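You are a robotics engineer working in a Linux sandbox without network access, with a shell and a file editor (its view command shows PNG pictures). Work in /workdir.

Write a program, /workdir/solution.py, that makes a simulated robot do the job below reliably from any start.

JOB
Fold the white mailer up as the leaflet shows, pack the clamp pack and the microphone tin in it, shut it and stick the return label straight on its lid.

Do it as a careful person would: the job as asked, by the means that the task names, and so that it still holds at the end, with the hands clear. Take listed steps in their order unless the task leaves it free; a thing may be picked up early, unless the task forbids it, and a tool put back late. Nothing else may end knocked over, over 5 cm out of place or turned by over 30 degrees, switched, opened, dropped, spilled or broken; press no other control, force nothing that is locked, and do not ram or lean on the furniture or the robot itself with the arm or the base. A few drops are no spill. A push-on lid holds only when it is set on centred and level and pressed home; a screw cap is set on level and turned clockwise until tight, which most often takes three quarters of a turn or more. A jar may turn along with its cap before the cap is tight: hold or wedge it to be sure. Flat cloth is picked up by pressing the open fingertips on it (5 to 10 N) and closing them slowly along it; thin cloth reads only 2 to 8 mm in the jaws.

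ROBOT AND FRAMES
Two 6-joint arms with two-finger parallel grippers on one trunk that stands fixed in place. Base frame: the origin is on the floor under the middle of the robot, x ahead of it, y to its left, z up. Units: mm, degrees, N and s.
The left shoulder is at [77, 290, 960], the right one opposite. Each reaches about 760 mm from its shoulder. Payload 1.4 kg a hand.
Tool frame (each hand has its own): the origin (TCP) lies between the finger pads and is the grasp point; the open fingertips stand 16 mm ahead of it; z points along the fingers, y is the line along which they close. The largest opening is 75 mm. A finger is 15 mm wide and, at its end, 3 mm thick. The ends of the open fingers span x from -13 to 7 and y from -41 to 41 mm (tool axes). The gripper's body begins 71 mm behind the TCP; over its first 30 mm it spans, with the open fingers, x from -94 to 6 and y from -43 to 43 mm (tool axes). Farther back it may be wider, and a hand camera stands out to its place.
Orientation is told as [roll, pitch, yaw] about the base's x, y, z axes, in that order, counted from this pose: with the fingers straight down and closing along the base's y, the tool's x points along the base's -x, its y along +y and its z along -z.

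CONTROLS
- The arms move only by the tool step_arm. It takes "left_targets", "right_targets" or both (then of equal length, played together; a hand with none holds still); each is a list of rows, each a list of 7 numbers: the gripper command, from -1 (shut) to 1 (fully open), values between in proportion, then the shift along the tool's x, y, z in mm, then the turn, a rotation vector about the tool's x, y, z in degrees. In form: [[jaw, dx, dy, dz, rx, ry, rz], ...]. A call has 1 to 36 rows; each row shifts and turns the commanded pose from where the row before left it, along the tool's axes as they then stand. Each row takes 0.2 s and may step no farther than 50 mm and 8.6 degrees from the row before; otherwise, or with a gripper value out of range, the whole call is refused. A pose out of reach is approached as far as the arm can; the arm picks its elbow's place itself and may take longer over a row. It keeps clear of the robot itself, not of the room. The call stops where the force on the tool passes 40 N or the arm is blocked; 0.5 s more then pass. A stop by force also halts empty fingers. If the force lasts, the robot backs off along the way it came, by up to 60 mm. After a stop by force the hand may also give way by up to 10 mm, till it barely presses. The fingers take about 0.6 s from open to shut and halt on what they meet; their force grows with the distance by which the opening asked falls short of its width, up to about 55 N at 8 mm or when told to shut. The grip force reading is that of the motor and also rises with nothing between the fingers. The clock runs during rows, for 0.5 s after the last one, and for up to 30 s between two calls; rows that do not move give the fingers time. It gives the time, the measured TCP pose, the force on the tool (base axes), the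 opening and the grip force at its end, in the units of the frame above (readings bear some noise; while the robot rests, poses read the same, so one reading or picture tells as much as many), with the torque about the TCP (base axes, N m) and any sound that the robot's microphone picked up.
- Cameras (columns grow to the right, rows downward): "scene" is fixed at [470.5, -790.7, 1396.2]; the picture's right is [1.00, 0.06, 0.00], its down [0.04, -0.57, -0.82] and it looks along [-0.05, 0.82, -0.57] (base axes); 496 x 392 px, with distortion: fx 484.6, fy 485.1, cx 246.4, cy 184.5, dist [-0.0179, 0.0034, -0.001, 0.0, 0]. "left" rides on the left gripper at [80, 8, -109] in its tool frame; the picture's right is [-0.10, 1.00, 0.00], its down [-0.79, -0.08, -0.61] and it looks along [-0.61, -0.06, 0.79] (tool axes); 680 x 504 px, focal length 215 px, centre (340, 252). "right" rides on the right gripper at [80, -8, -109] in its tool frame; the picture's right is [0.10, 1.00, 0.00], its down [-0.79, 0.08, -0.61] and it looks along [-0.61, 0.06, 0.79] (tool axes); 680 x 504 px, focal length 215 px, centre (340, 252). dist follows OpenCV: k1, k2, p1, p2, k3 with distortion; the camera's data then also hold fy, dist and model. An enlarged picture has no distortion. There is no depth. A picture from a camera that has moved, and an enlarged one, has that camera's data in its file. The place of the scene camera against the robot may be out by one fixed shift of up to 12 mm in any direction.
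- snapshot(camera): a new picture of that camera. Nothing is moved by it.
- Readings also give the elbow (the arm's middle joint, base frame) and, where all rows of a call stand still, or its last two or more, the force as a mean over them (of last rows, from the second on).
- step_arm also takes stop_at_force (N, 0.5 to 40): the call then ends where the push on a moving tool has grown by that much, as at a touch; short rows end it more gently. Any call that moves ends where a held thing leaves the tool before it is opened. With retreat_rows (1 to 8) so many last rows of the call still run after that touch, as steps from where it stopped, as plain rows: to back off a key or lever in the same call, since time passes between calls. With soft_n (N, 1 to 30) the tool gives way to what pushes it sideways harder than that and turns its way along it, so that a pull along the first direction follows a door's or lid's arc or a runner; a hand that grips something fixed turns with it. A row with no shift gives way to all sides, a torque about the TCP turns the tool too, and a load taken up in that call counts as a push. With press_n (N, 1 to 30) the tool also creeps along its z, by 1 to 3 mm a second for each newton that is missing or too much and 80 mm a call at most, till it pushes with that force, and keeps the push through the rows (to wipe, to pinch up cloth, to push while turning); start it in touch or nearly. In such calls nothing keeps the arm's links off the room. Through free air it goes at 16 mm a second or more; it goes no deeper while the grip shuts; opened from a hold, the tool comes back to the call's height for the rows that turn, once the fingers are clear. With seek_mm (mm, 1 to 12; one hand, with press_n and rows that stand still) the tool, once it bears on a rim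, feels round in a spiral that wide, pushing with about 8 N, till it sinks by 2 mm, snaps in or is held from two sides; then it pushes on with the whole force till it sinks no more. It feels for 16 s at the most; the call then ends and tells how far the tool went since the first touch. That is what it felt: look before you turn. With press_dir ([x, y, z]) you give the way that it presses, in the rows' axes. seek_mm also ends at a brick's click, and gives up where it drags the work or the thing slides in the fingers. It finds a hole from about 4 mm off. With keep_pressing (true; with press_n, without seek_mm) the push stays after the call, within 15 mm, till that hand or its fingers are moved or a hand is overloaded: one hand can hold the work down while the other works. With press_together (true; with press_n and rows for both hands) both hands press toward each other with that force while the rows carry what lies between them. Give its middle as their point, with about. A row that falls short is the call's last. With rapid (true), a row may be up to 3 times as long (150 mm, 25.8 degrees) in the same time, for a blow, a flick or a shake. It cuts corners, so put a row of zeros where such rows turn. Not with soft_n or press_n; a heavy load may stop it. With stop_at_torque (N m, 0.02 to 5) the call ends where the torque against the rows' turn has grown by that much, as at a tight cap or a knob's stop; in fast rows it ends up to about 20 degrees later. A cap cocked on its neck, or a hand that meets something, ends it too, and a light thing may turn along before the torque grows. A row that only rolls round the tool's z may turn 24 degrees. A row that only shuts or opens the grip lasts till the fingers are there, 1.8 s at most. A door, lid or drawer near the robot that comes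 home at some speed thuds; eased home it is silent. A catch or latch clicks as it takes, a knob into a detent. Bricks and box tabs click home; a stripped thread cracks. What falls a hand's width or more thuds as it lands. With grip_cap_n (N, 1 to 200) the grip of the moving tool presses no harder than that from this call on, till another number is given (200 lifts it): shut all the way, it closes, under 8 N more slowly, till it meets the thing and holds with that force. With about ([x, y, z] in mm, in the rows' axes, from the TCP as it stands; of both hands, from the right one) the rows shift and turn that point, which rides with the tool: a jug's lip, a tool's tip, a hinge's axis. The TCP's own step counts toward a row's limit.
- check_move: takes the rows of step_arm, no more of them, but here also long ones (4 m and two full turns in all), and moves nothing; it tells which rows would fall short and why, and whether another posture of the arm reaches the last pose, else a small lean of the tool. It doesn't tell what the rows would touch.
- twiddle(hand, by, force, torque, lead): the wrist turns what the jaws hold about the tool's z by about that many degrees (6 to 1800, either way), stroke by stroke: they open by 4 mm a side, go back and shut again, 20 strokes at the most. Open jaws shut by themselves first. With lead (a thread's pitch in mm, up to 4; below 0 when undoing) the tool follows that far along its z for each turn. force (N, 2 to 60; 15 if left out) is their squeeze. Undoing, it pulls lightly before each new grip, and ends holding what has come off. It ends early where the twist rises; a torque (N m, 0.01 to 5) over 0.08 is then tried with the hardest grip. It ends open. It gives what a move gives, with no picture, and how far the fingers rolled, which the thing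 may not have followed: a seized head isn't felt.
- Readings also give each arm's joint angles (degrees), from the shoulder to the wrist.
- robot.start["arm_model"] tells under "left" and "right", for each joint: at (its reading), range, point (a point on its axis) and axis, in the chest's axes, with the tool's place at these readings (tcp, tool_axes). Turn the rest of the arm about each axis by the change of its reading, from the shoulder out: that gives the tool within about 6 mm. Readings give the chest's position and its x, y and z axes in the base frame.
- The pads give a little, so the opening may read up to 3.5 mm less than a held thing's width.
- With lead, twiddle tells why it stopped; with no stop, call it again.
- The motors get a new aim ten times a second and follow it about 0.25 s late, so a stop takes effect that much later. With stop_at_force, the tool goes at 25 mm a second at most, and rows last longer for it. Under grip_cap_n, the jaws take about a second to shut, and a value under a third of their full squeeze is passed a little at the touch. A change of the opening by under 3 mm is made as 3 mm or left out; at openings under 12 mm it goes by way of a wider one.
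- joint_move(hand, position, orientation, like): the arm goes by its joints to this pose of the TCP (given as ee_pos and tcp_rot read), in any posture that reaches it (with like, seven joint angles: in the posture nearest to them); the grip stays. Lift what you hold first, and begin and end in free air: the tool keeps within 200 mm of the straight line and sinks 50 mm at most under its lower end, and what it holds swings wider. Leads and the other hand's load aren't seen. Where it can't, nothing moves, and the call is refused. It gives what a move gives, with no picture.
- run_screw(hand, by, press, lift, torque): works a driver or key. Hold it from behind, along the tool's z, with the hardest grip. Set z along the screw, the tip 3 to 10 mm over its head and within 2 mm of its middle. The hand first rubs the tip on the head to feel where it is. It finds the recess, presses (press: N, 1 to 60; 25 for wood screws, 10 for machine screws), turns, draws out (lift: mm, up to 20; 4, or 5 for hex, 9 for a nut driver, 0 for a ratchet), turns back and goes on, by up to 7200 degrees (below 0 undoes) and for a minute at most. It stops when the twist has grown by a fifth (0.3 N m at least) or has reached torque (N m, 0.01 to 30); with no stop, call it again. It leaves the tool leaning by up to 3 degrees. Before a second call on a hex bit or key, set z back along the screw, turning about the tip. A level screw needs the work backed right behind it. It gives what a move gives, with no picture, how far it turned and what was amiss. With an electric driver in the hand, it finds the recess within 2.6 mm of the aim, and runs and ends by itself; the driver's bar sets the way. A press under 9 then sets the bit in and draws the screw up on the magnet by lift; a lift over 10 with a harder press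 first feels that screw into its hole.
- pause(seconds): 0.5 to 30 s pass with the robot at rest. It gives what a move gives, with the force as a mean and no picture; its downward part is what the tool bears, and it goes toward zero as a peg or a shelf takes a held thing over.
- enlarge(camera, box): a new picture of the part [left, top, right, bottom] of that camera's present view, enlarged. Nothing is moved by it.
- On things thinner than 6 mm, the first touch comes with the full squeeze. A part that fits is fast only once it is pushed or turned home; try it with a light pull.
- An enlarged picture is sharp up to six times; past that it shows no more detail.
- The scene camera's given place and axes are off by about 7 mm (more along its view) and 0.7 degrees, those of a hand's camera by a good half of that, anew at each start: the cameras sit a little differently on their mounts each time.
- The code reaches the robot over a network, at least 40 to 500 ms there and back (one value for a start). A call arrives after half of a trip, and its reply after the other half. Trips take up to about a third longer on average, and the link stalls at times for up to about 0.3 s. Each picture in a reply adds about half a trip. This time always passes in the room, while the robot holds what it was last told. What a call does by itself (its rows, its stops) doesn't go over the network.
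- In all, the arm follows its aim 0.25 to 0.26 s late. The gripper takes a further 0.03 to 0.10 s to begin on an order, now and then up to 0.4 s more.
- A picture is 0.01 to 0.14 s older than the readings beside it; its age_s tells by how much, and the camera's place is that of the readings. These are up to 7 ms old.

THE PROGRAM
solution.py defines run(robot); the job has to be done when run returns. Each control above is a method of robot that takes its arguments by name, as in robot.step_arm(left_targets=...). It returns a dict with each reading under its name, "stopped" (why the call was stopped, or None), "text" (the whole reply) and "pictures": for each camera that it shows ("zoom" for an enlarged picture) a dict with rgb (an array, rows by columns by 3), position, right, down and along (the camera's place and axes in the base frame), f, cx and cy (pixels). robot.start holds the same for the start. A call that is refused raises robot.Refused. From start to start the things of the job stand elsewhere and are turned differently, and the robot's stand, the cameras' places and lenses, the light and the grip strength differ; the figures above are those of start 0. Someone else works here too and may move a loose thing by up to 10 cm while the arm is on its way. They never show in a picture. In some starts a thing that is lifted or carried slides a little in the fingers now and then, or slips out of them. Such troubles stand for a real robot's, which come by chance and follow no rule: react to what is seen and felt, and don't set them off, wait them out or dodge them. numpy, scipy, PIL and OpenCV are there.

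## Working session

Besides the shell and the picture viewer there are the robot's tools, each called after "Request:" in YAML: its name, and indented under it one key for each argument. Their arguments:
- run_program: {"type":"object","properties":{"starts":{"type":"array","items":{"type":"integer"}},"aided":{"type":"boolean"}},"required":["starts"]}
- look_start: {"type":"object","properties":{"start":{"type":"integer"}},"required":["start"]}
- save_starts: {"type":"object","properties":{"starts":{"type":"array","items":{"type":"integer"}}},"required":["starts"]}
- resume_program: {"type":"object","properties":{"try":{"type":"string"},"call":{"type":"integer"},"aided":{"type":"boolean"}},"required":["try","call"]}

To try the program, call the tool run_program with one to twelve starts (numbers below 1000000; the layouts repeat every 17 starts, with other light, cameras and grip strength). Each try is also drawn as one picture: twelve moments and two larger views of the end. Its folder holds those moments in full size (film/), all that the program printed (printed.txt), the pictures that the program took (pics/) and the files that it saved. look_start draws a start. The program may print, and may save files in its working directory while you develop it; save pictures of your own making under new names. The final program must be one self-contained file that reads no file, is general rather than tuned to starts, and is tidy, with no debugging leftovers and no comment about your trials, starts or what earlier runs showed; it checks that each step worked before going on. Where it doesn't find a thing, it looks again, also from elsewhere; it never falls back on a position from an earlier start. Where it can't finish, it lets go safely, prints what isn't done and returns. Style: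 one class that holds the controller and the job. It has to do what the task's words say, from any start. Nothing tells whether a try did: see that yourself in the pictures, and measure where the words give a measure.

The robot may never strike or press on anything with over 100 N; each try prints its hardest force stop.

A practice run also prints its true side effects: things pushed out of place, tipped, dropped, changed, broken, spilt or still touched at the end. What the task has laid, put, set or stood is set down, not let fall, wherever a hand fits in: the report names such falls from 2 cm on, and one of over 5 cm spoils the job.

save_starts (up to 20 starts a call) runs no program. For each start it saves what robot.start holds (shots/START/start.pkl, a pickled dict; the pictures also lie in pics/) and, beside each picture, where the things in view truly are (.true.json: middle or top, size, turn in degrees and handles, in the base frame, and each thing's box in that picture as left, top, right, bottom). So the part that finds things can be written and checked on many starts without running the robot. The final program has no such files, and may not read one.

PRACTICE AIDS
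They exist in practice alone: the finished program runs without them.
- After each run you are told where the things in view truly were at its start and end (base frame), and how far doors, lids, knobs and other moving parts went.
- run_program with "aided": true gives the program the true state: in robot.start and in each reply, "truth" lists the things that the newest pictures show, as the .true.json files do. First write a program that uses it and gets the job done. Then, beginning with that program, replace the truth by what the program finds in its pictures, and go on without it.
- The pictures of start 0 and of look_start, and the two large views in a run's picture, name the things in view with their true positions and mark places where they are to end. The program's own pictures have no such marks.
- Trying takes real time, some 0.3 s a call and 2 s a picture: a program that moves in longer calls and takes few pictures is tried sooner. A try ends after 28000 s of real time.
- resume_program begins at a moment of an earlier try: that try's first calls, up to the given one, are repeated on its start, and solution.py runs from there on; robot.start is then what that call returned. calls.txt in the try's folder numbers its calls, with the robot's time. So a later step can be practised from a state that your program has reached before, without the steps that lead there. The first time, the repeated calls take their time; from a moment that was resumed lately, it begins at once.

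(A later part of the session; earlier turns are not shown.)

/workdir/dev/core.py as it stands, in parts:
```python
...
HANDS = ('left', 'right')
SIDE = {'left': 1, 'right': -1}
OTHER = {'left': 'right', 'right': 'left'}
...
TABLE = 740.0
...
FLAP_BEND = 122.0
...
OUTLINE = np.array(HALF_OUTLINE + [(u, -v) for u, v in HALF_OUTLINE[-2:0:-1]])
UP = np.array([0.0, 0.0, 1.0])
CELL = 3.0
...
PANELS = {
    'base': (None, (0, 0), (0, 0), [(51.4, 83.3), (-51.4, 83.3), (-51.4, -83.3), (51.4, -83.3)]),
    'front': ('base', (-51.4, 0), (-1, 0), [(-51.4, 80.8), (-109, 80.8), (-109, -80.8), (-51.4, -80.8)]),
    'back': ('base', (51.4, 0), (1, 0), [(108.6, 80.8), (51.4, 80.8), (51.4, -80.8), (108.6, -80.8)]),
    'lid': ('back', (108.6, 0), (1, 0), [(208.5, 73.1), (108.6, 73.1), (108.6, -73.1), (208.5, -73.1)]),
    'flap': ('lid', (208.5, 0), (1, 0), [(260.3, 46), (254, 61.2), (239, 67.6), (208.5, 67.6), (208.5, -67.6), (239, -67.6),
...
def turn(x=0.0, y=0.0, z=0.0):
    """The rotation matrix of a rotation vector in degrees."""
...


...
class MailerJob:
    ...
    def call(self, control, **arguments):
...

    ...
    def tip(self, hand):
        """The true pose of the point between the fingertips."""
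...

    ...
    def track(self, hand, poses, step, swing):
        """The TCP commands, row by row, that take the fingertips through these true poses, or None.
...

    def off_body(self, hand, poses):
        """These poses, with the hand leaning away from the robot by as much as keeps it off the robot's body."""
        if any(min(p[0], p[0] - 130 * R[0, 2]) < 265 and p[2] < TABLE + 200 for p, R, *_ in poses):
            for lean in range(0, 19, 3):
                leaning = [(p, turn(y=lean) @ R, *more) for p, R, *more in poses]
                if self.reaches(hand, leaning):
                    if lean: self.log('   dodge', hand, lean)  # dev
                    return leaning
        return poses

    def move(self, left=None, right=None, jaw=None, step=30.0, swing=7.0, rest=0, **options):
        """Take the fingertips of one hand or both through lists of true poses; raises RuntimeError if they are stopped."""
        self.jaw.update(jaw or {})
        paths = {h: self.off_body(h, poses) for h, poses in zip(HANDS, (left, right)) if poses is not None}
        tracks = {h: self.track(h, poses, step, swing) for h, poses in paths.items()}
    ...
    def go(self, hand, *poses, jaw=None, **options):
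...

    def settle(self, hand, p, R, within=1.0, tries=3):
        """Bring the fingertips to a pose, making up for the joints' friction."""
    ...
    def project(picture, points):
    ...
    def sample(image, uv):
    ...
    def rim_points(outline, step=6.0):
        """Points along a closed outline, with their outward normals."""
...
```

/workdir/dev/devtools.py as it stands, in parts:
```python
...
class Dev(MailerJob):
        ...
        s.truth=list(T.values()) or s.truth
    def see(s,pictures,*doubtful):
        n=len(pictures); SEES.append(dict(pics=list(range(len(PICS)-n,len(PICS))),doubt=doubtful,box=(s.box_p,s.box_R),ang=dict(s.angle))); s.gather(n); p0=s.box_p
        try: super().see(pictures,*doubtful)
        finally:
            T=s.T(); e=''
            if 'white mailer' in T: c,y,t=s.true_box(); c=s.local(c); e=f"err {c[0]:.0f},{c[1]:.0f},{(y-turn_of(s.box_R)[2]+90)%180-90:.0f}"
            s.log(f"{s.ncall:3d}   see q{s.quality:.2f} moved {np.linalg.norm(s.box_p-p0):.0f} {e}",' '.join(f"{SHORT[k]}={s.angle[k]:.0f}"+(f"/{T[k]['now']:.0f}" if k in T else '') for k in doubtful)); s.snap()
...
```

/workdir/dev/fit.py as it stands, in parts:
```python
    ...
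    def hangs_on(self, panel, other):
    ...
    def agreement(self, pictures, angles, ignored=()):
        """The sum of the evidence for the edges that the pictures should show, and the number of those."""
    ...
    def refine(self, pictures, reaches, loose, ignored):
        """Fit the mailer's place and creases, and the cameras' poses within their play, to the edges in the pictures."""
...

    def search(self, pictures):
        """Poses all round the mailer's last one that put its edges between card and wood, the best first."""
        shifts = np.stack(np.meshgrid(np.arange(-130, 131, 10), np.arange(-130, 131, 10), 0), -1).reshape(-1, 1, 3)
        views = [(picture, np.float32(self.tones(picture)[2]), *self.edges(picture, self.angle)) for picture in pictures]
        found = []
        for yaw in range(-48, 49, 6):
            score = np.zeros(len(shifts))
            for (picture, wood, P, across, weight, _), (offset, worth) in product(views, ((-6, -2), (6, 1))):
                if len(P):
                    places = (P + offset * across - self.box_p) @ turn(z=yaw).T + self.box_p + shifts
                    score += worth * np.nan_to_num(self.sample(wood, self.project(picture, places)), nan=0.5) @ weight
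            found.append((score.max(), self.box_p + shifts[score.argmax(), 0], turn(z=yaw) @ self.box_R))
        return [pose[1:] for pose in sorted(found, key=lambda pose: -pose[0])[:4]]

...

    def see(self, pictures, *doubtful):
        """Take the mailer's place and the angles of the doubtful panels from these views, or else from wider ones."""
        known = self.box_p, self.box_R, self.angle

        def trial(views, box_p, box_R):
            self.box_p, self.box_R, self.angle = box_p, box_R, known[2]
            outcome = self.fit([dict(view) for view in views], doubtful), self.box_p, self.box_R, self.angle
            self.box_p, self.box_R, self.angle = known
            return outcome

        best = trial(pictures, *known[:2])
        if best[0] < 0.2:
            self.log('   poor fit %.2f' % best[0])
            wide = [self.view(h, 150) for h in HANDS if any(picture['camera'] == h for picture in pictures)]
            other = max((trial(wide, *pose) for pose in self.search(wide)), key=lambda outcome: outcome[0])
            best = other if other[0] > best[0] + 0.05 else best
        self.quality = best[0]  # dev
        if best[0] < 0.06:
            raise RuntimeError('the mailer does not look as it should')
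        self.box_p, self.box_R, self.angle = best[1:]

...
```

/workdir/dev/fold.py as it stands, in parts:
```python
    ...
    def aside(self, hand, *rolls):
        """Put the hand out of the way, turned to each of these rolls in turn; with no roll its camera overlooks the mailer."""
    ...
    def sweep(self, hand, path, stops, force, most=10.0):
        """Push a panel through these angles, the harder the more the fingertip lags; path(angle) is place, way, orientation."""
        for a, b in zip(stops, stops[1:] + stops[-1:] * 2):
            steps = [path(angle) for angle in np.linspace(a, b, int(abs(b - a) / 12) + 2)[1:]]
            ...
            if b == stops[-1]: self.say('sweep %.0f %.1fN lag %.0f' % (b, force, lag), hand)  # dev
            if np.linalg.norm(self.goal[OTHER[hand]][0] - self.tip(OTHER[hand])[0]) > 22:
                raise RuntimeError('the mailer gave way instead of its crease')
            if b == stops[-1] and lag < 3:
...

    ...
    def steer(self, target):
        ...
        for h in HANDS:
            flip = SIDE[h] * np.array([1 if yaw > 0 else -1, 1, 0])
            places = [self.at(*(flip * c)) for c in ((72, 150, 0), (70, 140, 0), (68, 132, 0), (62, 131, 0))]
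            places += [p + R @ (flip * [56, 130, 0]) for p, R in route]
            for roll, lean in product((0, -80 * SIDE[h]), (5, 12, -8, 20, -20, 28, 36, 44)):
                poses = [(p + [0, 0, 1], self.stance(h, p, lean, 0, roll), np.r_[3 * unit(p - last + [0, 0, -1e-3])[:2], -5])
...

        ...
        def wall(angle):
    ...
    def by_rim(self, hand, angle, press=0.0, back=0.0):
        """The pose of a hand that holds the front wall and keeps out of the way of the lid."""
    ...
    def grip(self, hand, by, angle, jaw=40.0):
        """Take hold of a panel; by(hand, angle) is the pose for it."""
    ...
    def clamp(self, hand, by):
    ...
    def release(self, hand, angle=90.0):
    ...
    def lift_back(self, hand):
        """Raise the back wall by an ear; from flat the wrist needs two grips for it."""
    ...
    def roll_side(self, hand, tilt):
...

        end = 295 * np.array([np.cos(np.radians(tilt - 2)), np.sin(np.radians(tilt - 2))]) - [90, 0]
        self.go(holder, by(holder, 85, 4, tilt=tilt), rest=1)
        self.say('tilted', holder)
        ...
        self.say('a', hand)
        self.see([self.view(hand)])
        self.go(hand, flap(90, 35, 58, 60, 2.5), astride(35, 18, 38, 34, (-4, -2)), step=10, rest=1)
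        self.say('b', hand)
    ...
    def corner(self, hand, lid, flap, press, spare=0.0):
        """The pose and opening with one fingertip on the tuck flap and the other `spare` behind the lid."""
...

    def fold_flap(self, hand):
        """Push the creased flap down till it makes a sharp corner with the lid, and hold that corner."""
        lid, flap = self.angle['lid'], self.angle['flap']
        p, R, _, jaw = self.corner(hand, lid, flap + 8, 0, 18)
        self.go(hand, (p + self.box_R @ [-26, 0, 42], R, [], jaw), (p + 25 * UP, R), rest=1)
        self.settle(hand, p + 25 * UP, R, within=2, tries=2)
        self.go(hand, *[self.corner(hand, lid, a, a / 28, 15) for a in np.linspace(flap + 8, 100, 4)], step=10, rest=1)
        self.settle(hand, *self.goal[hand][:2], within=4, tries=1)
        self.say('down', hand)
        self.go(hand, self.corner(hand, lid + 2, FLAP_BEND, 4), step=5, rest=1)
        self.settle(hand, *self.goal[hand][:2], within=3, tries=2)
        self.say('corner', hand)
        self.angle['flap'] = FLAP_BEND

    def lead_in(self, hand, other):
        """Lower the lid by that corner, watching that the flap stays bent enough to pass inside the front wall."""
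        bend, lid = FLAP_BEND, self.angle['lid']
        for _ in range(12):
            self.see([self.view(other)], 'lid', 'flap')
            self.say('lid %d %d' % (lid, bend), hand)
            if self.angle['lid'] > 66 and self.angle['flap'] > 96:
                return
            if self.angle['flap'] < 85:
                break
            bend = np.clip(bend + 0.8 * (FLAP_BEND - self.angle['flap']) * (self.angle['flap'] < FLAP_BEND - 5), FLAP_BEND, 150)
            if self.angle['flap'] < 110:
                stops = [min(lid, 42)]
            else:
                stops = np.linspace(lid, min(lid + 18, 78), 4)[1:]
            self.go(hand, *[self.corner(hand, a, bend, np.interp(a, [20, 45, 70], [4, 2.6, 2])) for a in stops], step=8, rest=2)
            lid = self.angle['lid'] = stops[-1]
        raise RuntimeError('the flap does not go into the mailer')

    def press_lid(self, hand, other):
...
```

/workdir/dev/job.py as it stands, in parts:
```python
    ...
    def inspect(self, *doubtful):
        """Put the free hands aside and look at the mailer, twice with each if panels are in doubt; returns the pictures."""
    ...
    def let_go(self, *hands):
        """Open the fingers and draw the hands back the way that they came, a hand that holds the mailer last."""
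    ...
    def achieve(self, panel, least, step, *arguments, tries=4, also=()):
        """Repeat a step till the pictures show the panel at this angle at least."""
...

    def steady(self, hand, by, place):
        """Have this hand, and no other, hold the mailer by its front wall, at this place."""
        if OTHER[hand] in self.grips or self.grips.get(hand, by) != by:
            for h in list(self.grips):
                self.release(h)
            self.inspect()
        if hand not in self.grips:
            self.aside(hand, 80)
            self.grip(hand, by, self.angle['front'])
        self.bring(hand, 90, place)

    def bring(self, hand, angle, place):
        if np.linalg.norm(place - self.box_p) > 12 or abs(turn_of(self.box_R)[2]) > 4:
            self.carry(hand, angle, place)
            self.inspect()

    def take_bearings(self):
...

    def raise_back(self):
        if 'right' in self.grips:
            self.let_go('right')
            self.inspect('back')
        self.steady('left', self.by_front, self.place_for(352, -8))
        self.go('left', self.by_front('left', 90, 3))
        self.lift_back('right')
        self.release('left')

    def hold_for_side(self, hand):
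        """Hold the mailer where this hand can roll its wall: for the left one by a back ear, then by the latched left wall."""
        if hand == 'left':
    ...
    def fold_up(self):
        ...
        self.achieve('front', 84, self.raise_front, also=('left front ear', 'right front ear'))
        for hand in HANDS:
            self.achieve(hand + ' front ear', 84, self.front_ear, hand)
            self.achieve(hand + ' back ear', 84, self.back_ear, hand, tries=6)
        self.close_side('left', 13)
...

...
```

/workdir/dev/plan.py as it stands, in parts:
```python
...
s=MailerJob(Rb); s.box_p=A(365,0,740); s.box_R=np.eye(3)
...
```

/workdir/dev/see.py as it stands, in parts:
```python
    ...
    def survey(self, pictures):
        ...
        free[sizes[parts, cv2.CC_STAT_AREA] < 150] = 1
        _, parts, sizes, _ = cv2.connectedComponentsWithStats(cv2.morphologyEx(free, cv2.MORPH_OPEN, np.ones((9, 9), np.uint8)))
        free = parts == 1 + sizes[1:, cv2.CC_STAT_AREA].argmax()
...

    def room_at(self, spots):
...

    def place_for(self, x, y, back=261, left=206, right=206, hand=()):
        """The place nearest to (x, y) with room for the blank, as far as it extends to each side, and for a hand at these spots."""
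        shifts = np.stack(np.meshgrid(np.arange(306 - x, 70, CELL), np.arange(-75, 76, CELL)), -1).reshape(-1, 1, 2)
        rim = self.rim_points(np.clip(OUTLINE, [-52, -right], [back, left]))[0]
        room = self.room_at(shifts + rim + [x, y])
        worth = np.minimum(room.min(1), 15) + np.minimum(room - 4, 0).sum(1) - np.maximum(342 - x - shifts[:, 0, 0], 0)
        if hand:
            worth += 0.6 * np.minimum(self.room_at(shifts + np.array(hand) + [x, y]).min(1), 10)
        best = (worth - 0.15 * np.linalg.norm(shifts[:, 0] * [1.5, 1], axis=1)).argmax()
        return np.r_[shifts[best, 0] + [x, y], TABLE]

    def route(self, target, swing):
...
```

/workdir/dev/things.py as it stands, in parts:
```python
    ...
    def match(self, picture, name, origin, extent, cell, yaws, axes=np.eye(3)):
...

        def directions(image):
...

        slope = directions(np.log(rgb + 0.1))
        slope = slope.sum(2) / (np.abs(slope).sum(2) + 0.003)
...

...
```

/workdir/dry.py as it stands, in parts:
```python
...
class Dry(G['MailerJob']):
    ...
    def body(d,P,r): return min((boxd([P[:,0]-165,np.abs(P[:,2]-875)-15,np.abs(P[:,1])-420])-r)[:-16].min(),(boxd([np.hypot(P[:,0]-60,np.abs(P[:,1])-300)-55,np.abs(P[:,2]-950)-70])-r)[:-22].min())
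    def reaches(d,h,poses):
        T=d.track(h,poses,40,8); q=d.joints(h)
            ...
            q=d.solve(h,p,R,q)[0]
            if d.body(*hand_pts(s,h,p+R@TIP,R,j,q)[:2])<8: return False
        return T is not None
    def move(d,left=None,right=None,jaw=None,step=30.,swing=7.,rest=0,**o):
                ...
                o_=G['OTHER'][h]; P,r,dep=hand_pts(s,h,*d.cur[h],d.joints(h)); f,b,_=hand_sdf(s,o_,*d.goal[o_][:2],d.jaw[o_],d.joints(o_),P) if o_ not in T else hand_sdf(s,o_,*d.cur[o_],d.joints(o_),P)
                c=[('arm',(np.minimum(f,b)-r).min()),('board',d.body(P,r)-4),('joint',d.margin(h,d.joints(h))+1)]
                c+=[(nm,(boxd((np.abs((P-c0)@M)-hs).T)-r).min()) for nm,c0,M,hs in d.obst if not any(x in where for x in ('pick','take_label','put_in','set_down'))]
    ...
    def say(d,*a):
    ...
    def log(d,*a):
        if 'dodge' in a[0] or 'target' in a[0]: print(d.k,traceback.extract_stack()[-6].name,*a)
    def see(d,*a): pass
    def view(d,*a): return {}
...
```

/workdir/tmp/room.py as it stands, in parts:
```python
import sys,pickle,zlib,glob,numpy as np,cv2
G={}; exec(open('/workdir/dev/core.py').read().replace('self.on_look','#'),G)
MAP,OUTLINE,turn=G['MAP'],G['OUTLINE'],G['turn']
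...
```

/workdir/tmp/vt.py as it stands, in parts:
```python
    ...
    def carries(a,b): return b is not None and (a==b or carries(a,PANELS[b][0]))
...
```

```bash
cd /workdir; cat > ed.py <<'E'
def sub(f,a,b,n=1):
    f='/workdir/'+f; s=open(f).read(); assert s.count(a)==n,(f,a,s.count(a)); open(f,'w').write(s.replace(a,b))
def fn(f,name,new):
    """replace a method"""
    import re
    f='/workdir/'+f; s=open(f).read(); a=s.index('    def %s('%name)
    m=re.search(r'\n\n(    def |    @|    # ---)',s[a:]); b=a+m.start()+1 if m else len(s)
    open(f,'w').write(s[:a]+new.lstrip('\n')+s[b:])
E
python3 - <<'E'
from ed import *
fn('dev/core.py','reaches','''
    def hindrance(self, hand, poses):
        """What keeps the hand from going through these poses; empty if nothing does."""
        aims = self.track(hand, poses, 40, 8)
        if aims is None:
            return 'out of reach'
        rows = self.rows([{hand: aim} for aim in aims[::-1 - len(aims) // 36][::-1]], longest=100)[0]
        text = self.call('check_move', **{hand + '_targets': rows[hand]})['text']
        return text if 'short' in text else ''

    def reaches(self, hand, poses):
        return not self.hindrance(hand, poses)
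''')
fn('dev/core.py','off_body','''
    def off_body(self, hand, poses):
        """These poses, with the hand leaning away from the robot by as much as keeps it off the robot's body."""
        if any(min(p[0], p[0] - 130 * R[0, 2]) < 265 and p[2] < TABLE + 200 for p, R, *_ in poses):
            for lean in range(0, 19, 3):
                leaning = [(p, turn(y=lean) @ R, *more) for p, R, *more in poses]
                hindrance = self.hindrance(hand, leaning)
                if hindrance == 'out of reach':
                    break
                if 'body' not in hindrance:
                    if lean: self.log('   dodge', hand, lean)  # dev
                    return leaning
        return poses
''')
fn('dev/see.py','place_for','''
    def place_for(self, x, y, back=261, left=206, right=206, hand=()):
        """The place nearest to (x, y) with room for the blank, as far as it extends to each side, and for a hand at these spots."""
        places = np.stack(np.meshgrid(np.arange(306, x + 70, CELL), y + np.arange(-75, 76, CELL)), -1).reshape(-1, 2)
        rim = self.rim_points(np.clip(OUTLINE, [-52, -right], [back, left]))[0]
        spots = np.vstack([rim, *hand])
        wanted = np.r_[np.where((np.abs(rim[:, 1]) > 100), 26, 12), [14] * len(hand)]
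        cost = (np.maximum(wanted - self.room_at(places[:, None] + spots), 0) ** 2).sum(1) / 30
        cost += 0.15 * np.linalg.norm((places - [x, y]) * [1.5, 1], axis=1) + 0.5 * np.maximum(345 - places[:, 0], 0)
        return np.r_[places[cost.argmin()], TABLE]
''')
sub('dev/see.py',"cv2.MORPH_OPEN, np.ones((9, 9), np.uint8)","cv2.MORPH_OPEN, np.ones((19, 19), np.uint8)")
# ---- fit
fn('dev/fit.py','fit','''
    def beyond(self, panels):
        """The numbers of these panels and of all that hang on them."""
        return np.flatnonzero(self.carries[[list(PANELS).index(panel) for panel in panels]].any(0))

    def likeliest(self, pictures, angles, panels, play):
        """The best agreement with the pictures when these panels are turned by up to `play`, and the angles that give it."""
        panel, *rest = panels
        tried = [{**angles, panel: a} for a in range(-60 if 'ear' in panel else -15, 160 if panel == 'flap' else 109, 3)
                 if abs(a - angles[panel]) <= play]
        scores = np.array([self.agreement(pictures, trial, self.beyond(rest))[0] for trial in tried])
        peaks = [k for k in np.argsort(-scores) if scores[k] == scores[max(k - 4, 0):k + 5].max()]
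        if not rest:
            return scores[peaks[0]], tried[peaks[0]]
        return max((self.likeliest(pictures, tried[k], rest, play) for k in peaks[:4 if self.hangs_on(rest[0], panel) else 1]),
                   key=lambda found: found[0])

    def fit(self, pictures, doubtful, play):
        """Fit the mailer's place and the angles of the doubtful panels to the pictures; returns how well it fits."""
        known = self.angle
        self.refine(pictures, (20, 14, 10, 6, 4, 3), (), self.beyond(doubtful))
        if doubtful:
            self.angle = self.likeliest(pictures, self.angle, doubtful, play)[1]
        self.refine(pictures, (5, 3, 2, 2), doubtful, ())
        total, count = self.agreement(pictures, self.angle)
        self.angle = {**known, **{panel: self.angle[panel] for panel in ('front', 'back', *doubtful)}}
        return total / max(count, 30)
''')
sub('dev/fit.py','def search(self, pictures):','def search(self, pictures, doubtful):')
sub('dev/fit.py','for (picture, wood, P, across, weight, _), (offset, worth)','for (picture, wood, P, across, weight, panel), (offset, worth)')
sub('dev/fit.py','''                    score += worth * np.nan_to_num(self.sample(wood, self.project(picture, places)), nan=0.5) @ weight
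''','''                    seen = np.nan_to_num(self.sample(wood, self.project(picture, places)), nan=0.5)
                    score += worth * seen @ (weight * ~np.isin(panel, self.beyond(doubtful)))
''')
sub('dev/fit.py','def see(self, pictures, *doubtful):','def see(self, pictures, *doubtful, play=180):')
sub('dev/fit.py','for view in views], doubtful)','for view in views], doubtful, play)')
sub('dev/fit.py','self.search(wide))','self.search(wide, doubtful))')
sub('dev/devtools.py','def see(s,pictures,*doubtful):','def see(s,pictures,*doubtful,play=180):')
sub('dev/devtools.py','doubt=doubtful,','doubt=doubtful,play=play,')
sub('dev/devtools.py','super().see(pictures,*doubtful)','super().see(pictures,*doubtful,play=play)')
sub('dev/things.py',"slope = directions(np.log(rgb + 0.1))","slope = np.nan_to_num(directions(np.log(rgb + 0.1)))")
# ---- fold
sub('dev/fold.py',"np.array([1 if yaw > 0 else -1, 1, 0])","np.array([1 if (yaw > 0) == (abs(yaw) > 12) else -1, 1, 0])")
sub('dev/fold.py',"for roll, lean in product((0, -80 * SIDE[h]), (5, 12, -8, 20, -20, 28, 36, 44)):","for lean, roll in product((5, 12, -8, 20, -20, 28, 36, 44), (0, -80 * SIDE[h], 80 * SIDE[h])):")
sub('dev/fold.py','''            if np.linalg.norm(self.goal[OTHER[hand]][0] - self.tip(OTHER[hand])[0]) > 22:
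''','''            if any(np.linalg.norm(self.goal[h][0] - self.tip(h)[0]) > 24 for h in HANDS):
''')
sub('dev/fold.py',"self.go(holder, by(holder, 85, 4, tilt=tilt), rest=1)","self.go(holder, by(holder, 94, 4), by(holder, 94, 4, tilt=tilt), rest=1)")
sub('dev/fold.py','''        self.see([self.view(hand)])
        self.go(hand, flap(90, 35''','''        self.see([self.view(hand)], hand + ' outer')
        if self.angle[hand + ' outer'] < 65:
            raise RuntimeError('the side wall has not come up')
        self.go(hand, flap(90, 35''')
fn('dev/fold.py','fold_flap','''
    def fold_flap(self, hand):
        """Push the creased flap down till it makes a corner with the lid, and hold that corner."""
        lid, flap = self.angle['lid'], self.angle['flap']
        p, R, _, jaw = self.corner(hand, lid, flap + 8, 0, 18)
        self.go(hand, (p + self.box_R @ [-26, 0, 42], R, [], jaw), (p + 25 * UP, R), rest=1)
        self.settle(hand, p + 25 * UP, R, within=2, tries=2)
        self.go(hand, *[self.corner(hand, lid, a, a / 34, 15) for a in np.linspace(flap + 8, 98, 4)], step=10, rest=1)
        self.say('down', hand)
        self.go(hand, self.corner(hand, lid + 6, 106, 3), step=5, rest=1)
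        self.settle(hand, *self.goal[hand][:2], within=3, tries=2)
        self.say('corner', hand)
        self.angle.update({'lid': lid + 6, 'flap': 106})
''')
fn('dev/fold.py','lead_in','''
    def lead_in(self, hand, other):
        """Lower the lid by that corner, watching that the flap stays bent enough to pass inside the front wall."""
        for _ in range(16):
            self.see([self.view(other)], 'lid', 'flap', play=24)
            lid, flap = self.angle['lid'], self.angle['flap']
            self.say('lid', hand)
            if lid > 66 and flap > 96:
                return
            if flap < 85:
                break
            end = min(lid + 14, 74 if flap > 110 else 42), np.clip(flap + 7, 108, FLAP_BEND + 7 * (flap > FLAP_BEND + 7))
            p, _, _, jaw = self.corner(hand, lid, flap, 0)
            shift, slack = self.goal[hand][0] - p, np.clip(self.jaw[hand] - jaw, -5, 2)
            stops = [self.corner(hand, a, b, 3, slack) for a, b in np.linspace((lid, flap), end, 4)[1:]]
            self.go(hand, *[(p + shift, *more) for p, *more in stops], step=8, rest=2)
            self.angle['lid'], self.angle['flap'] = end
        raise RuntimeError('the flap does not go into the mailer')
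''')
# ---- job
fn('dev/job.py','steady','''
    def steady(self, hand, by, place):
        """Have this hand, and no other, hold the mailer by its front wall, at this place."""
        if OTHER[hand] in self.grips or self.grips.get(hand, by) not in (self.by_front, self.by_rim):
            for h in list(self.grips):
                self.release(h)
            self.inspect()
        if hand not in self.grips:
            self.aside(hand, 80)
            self.grip(hand, by, self.angle['front'])
        elif self.grips[hand] != by:
            self.go(hand, self.grips[hand](hand, 90), jaw=26, rest=2)
            self.go(hand, by(hand, 90), rest=1)
            self.clamp(hand, by)
        self.bring(hand, 90, place)
''')
fn('dev/job.py','raise_back','''
    def raise_back(self):
        if 'right' in self.grips:
            self.let_go('right')
            self.inspect('back')
        self.steady('left', self.by_rim, self.place_for(352, -8))
        self.go('left', self.by_rim('left', 90, 5))
        self.inspect('back')
        self.lift_back('right')
        self.release('left')
''')
sub('dev/job.py','''        for hand in HANDS:
            self.achieve(hand + ' front ear', 84, self.front_ear, hand)
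            self.achieve''','''        for hand in HANDS[::-1]:
            self.achieve(hand + ' front ear', 84, self.front_ear, hand)
        for hand in HANDS:
            self.achieve''')
sub('dry.py',"def see(d,*a): pass","def see(d,*a,**k):\n        if 'flap' in a: d.angle['flap']=max(d.angle['flap'],45)")
sub('dry.py',"    def reaches(d,h,poses):","    def hindrance(d,h,poses):")
sub('dry.py',"<8: return False\n        return T is not None","<8: return 'body'\n        return 'out of reach' if T is None else ''")
sub('dry.py',"c=[('arm',(np.minimum(f,b)-r).min())","c=[('arm',(np.minimum(f,b)-r).min()-(0 if 'label' in where or 'lid' in where else 18))")
E
python3 dry.py 16,10,0,2,12 4 2>&1 | cut -c1-200
```

```text
16 <module> target [324. -14. 740.] from [272.   2. 740.] 23.0
16 <module> target [324. -14. 740.] from [324. -14. 740.] 0.0
16 prise_front    dodge right 3
16 prise_front    dodge right 3
16 attempt    dodge right 9
16 attempt    dodge right 3
16 front_ear    dodge right 6
16 front_ear    dodge left 6
10 <module> target [333. -17. 740.] from [249.  96. 740.] -14.999999999999998
10 attempt    dodge left 3
10 <module> target [333. -17. 740.] from [333. -17. 740.] 0.0
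10 attempt    dodge right 6
10 front_ear    dodge right 3
10 front_ear    dodge left 3
10 attempt    dodge left 15
10 attempt    dodge left 18
10 attempt    dodge left 12
10 attempt    dodge left 6
0 <module> target [378.  -8. 740.] from [432.  -7. 740.] -31.0
0 <module> target [378.  -8. 740.] from [378.  -8. 740.] 0.0
2 <module> target [372.  10. 740.] from [449.  70. 740.] 51.0
2 <module> target [372.  10. 740.] from [372.  10. 740.] 0.0
12 <module> target [375. -29. 740.] from [379.  10. 740.] 35.0
12 <module> target [375. -29. 740.] from [375. -29. 740.] 0.0
fold_up raise_front:956 rarm 16:1
raise_front sweep:856 rarm 16:-4 10:-4 0:-1 2:-1 12:-1
fold_up raise_front:961 rarm 16:-9 10:-9 0:-9 2:-8 12:-9
fold_up raise_front:965 rarm 16:-7 10:-7 0:-7 2:-7 12:-7
raise_front lift:877 larm 16:-8 10:-8 0:-7 2:-7 12:-7
front_ear fold_ear:1043 rarm 16:-12 10:-8 0:-3 2:-3 12:-3
fold_ear sweep:856 rarm 16:1 10:3 0:2 2:2 12:2
front_ear fold_ear:1043 larm 16:-11 10:-7 0:-3 2:-3 12:-3
fold_ear sweep:856 larm 16:1 10:4 0:2 2:2 12:2
back_ear crease_ear:1056 rfeeder 16:3 12:-2
back_ear crease_ear:1062 larm 16:1 10:1 0:1 2:1 12:1
back_ear crease_ear:1058 rfeeder 16:2 10:-2 2:4 12:2
back_ear crease_ear:1062 rarm 16:1 10:1 0:1 2:1 12:1
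close_side roll_side:1130 rarm 16:3 10:3 0:3 2:3 12:3
crease_flap over_flap:1592 l:Lo 16:2 10:2 0:2 2:2 12:2
crease_flap crease:1172 rarm 16:-2 10:-2 0:-2 2:-2 12:-2
crease_flap crease:1174 rarm 16:-2 10:-2 0:-2 2:-2 12:-2
shut over_flap:1592 l:Lo 16:2 10:2 0:2 2:2 12:2
label stick_label:1378 l:lid 16:2 10:2 0:2 2:2 12:2
label stick_label:1378 l:B 16:-1 10:-1 0:-1 2:-1 12:-1
back_ear crease_ear:1057 rfeeder 10:3
back_ear fold_ear:1043 rfeeder 10:-2
fold_ear sweep:856 rfeeder 10:2
hold_for_side grip:1001 lboard 10:-36
hold_for_side release:1028 rarm 10:-7
hold_for_side release:1029 rarm 10:-1
hold_for_side release:1029 rboard 10:-15
inspect aside:839 rboard 10:-6
stick_label take_label:1330 rjoint 10:3
stick_label take_label:1334 rjoint 10:3
stick_label take_label:1338 rjoint 10:4
lift_back grip:1001 rjoint 0:3
fold_up raise_front:961 rfeeder 12:1
fold_up raise_front:963 rfeeder 12:1
```

```bash
cd /workdir && wc -l dev/*.py | tail -40 && cat mk.py
```

```text
    12 dev/e26.py
    11 dev/e27.py
     5 dev/e28.py
     6 dev/e29.py
    29 dev/e3.py
     6 dev/e30.py
    20 dev/e31.py
     9 dev/e32.py
    17 dev/e33.py
    13 dev/e34.py
    19 dev/e35.py
    18 dev/e36.py
    11 dev/e37.py
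     9 dev/e38.py
     8 dev/e39.py
    12 dev/e4.py
     3 dev/e40.py
    11 dev/e41.py
    19 dev/e42.py
    19 dev/e43.py
    20 dev/e5.py
    33 dev/e6.py
    17 dev/e7.py
    20 dev/e8.py
    20 dev/e9.py
   195 dev/fit.py
    68 dev/flat.py
   435 dev/fold.py
   402 dev/fold_076.py
   402 dev/fold_078.py
   399 dev/fold_firm.py
   256 dev/fold_q.py
   273 dev/fold_q5.py
   228 dev/fold_w.py
   394 dev/job.py
    44 dev/kin.py
   125 dev/plan.py
    81 dev/see.py
    65 dev/things.py
  4738 total
import sys,base64,glob,pickle
# mk.py exp.py [run:call]
src=''.join(open('/workdir/dev/'+f).read() for f in ('core.py','see.py','fit.py','things.py','fold.py','job.py','devtools.py'))
mark=b''
if len(sys.argv)>2:
    r,c=sys.argv[2].split(':'); d=sorted(glob.glob('/workdir/runs/'+r) or glob.glob('/workdir/runs/'+r+'*'))[-1]; S=pickle.load(open(d+'/snap.pkl','rb')); mark=pickle.dumps(S[int(c)])
src+=f'\nMARK={base64.b64encode(mark).decode()!r}\n'+open(sys.argv[1]).read()
compile(src,'solution.py','exec'); open('/workdir/solution.py','w').write(src)
```

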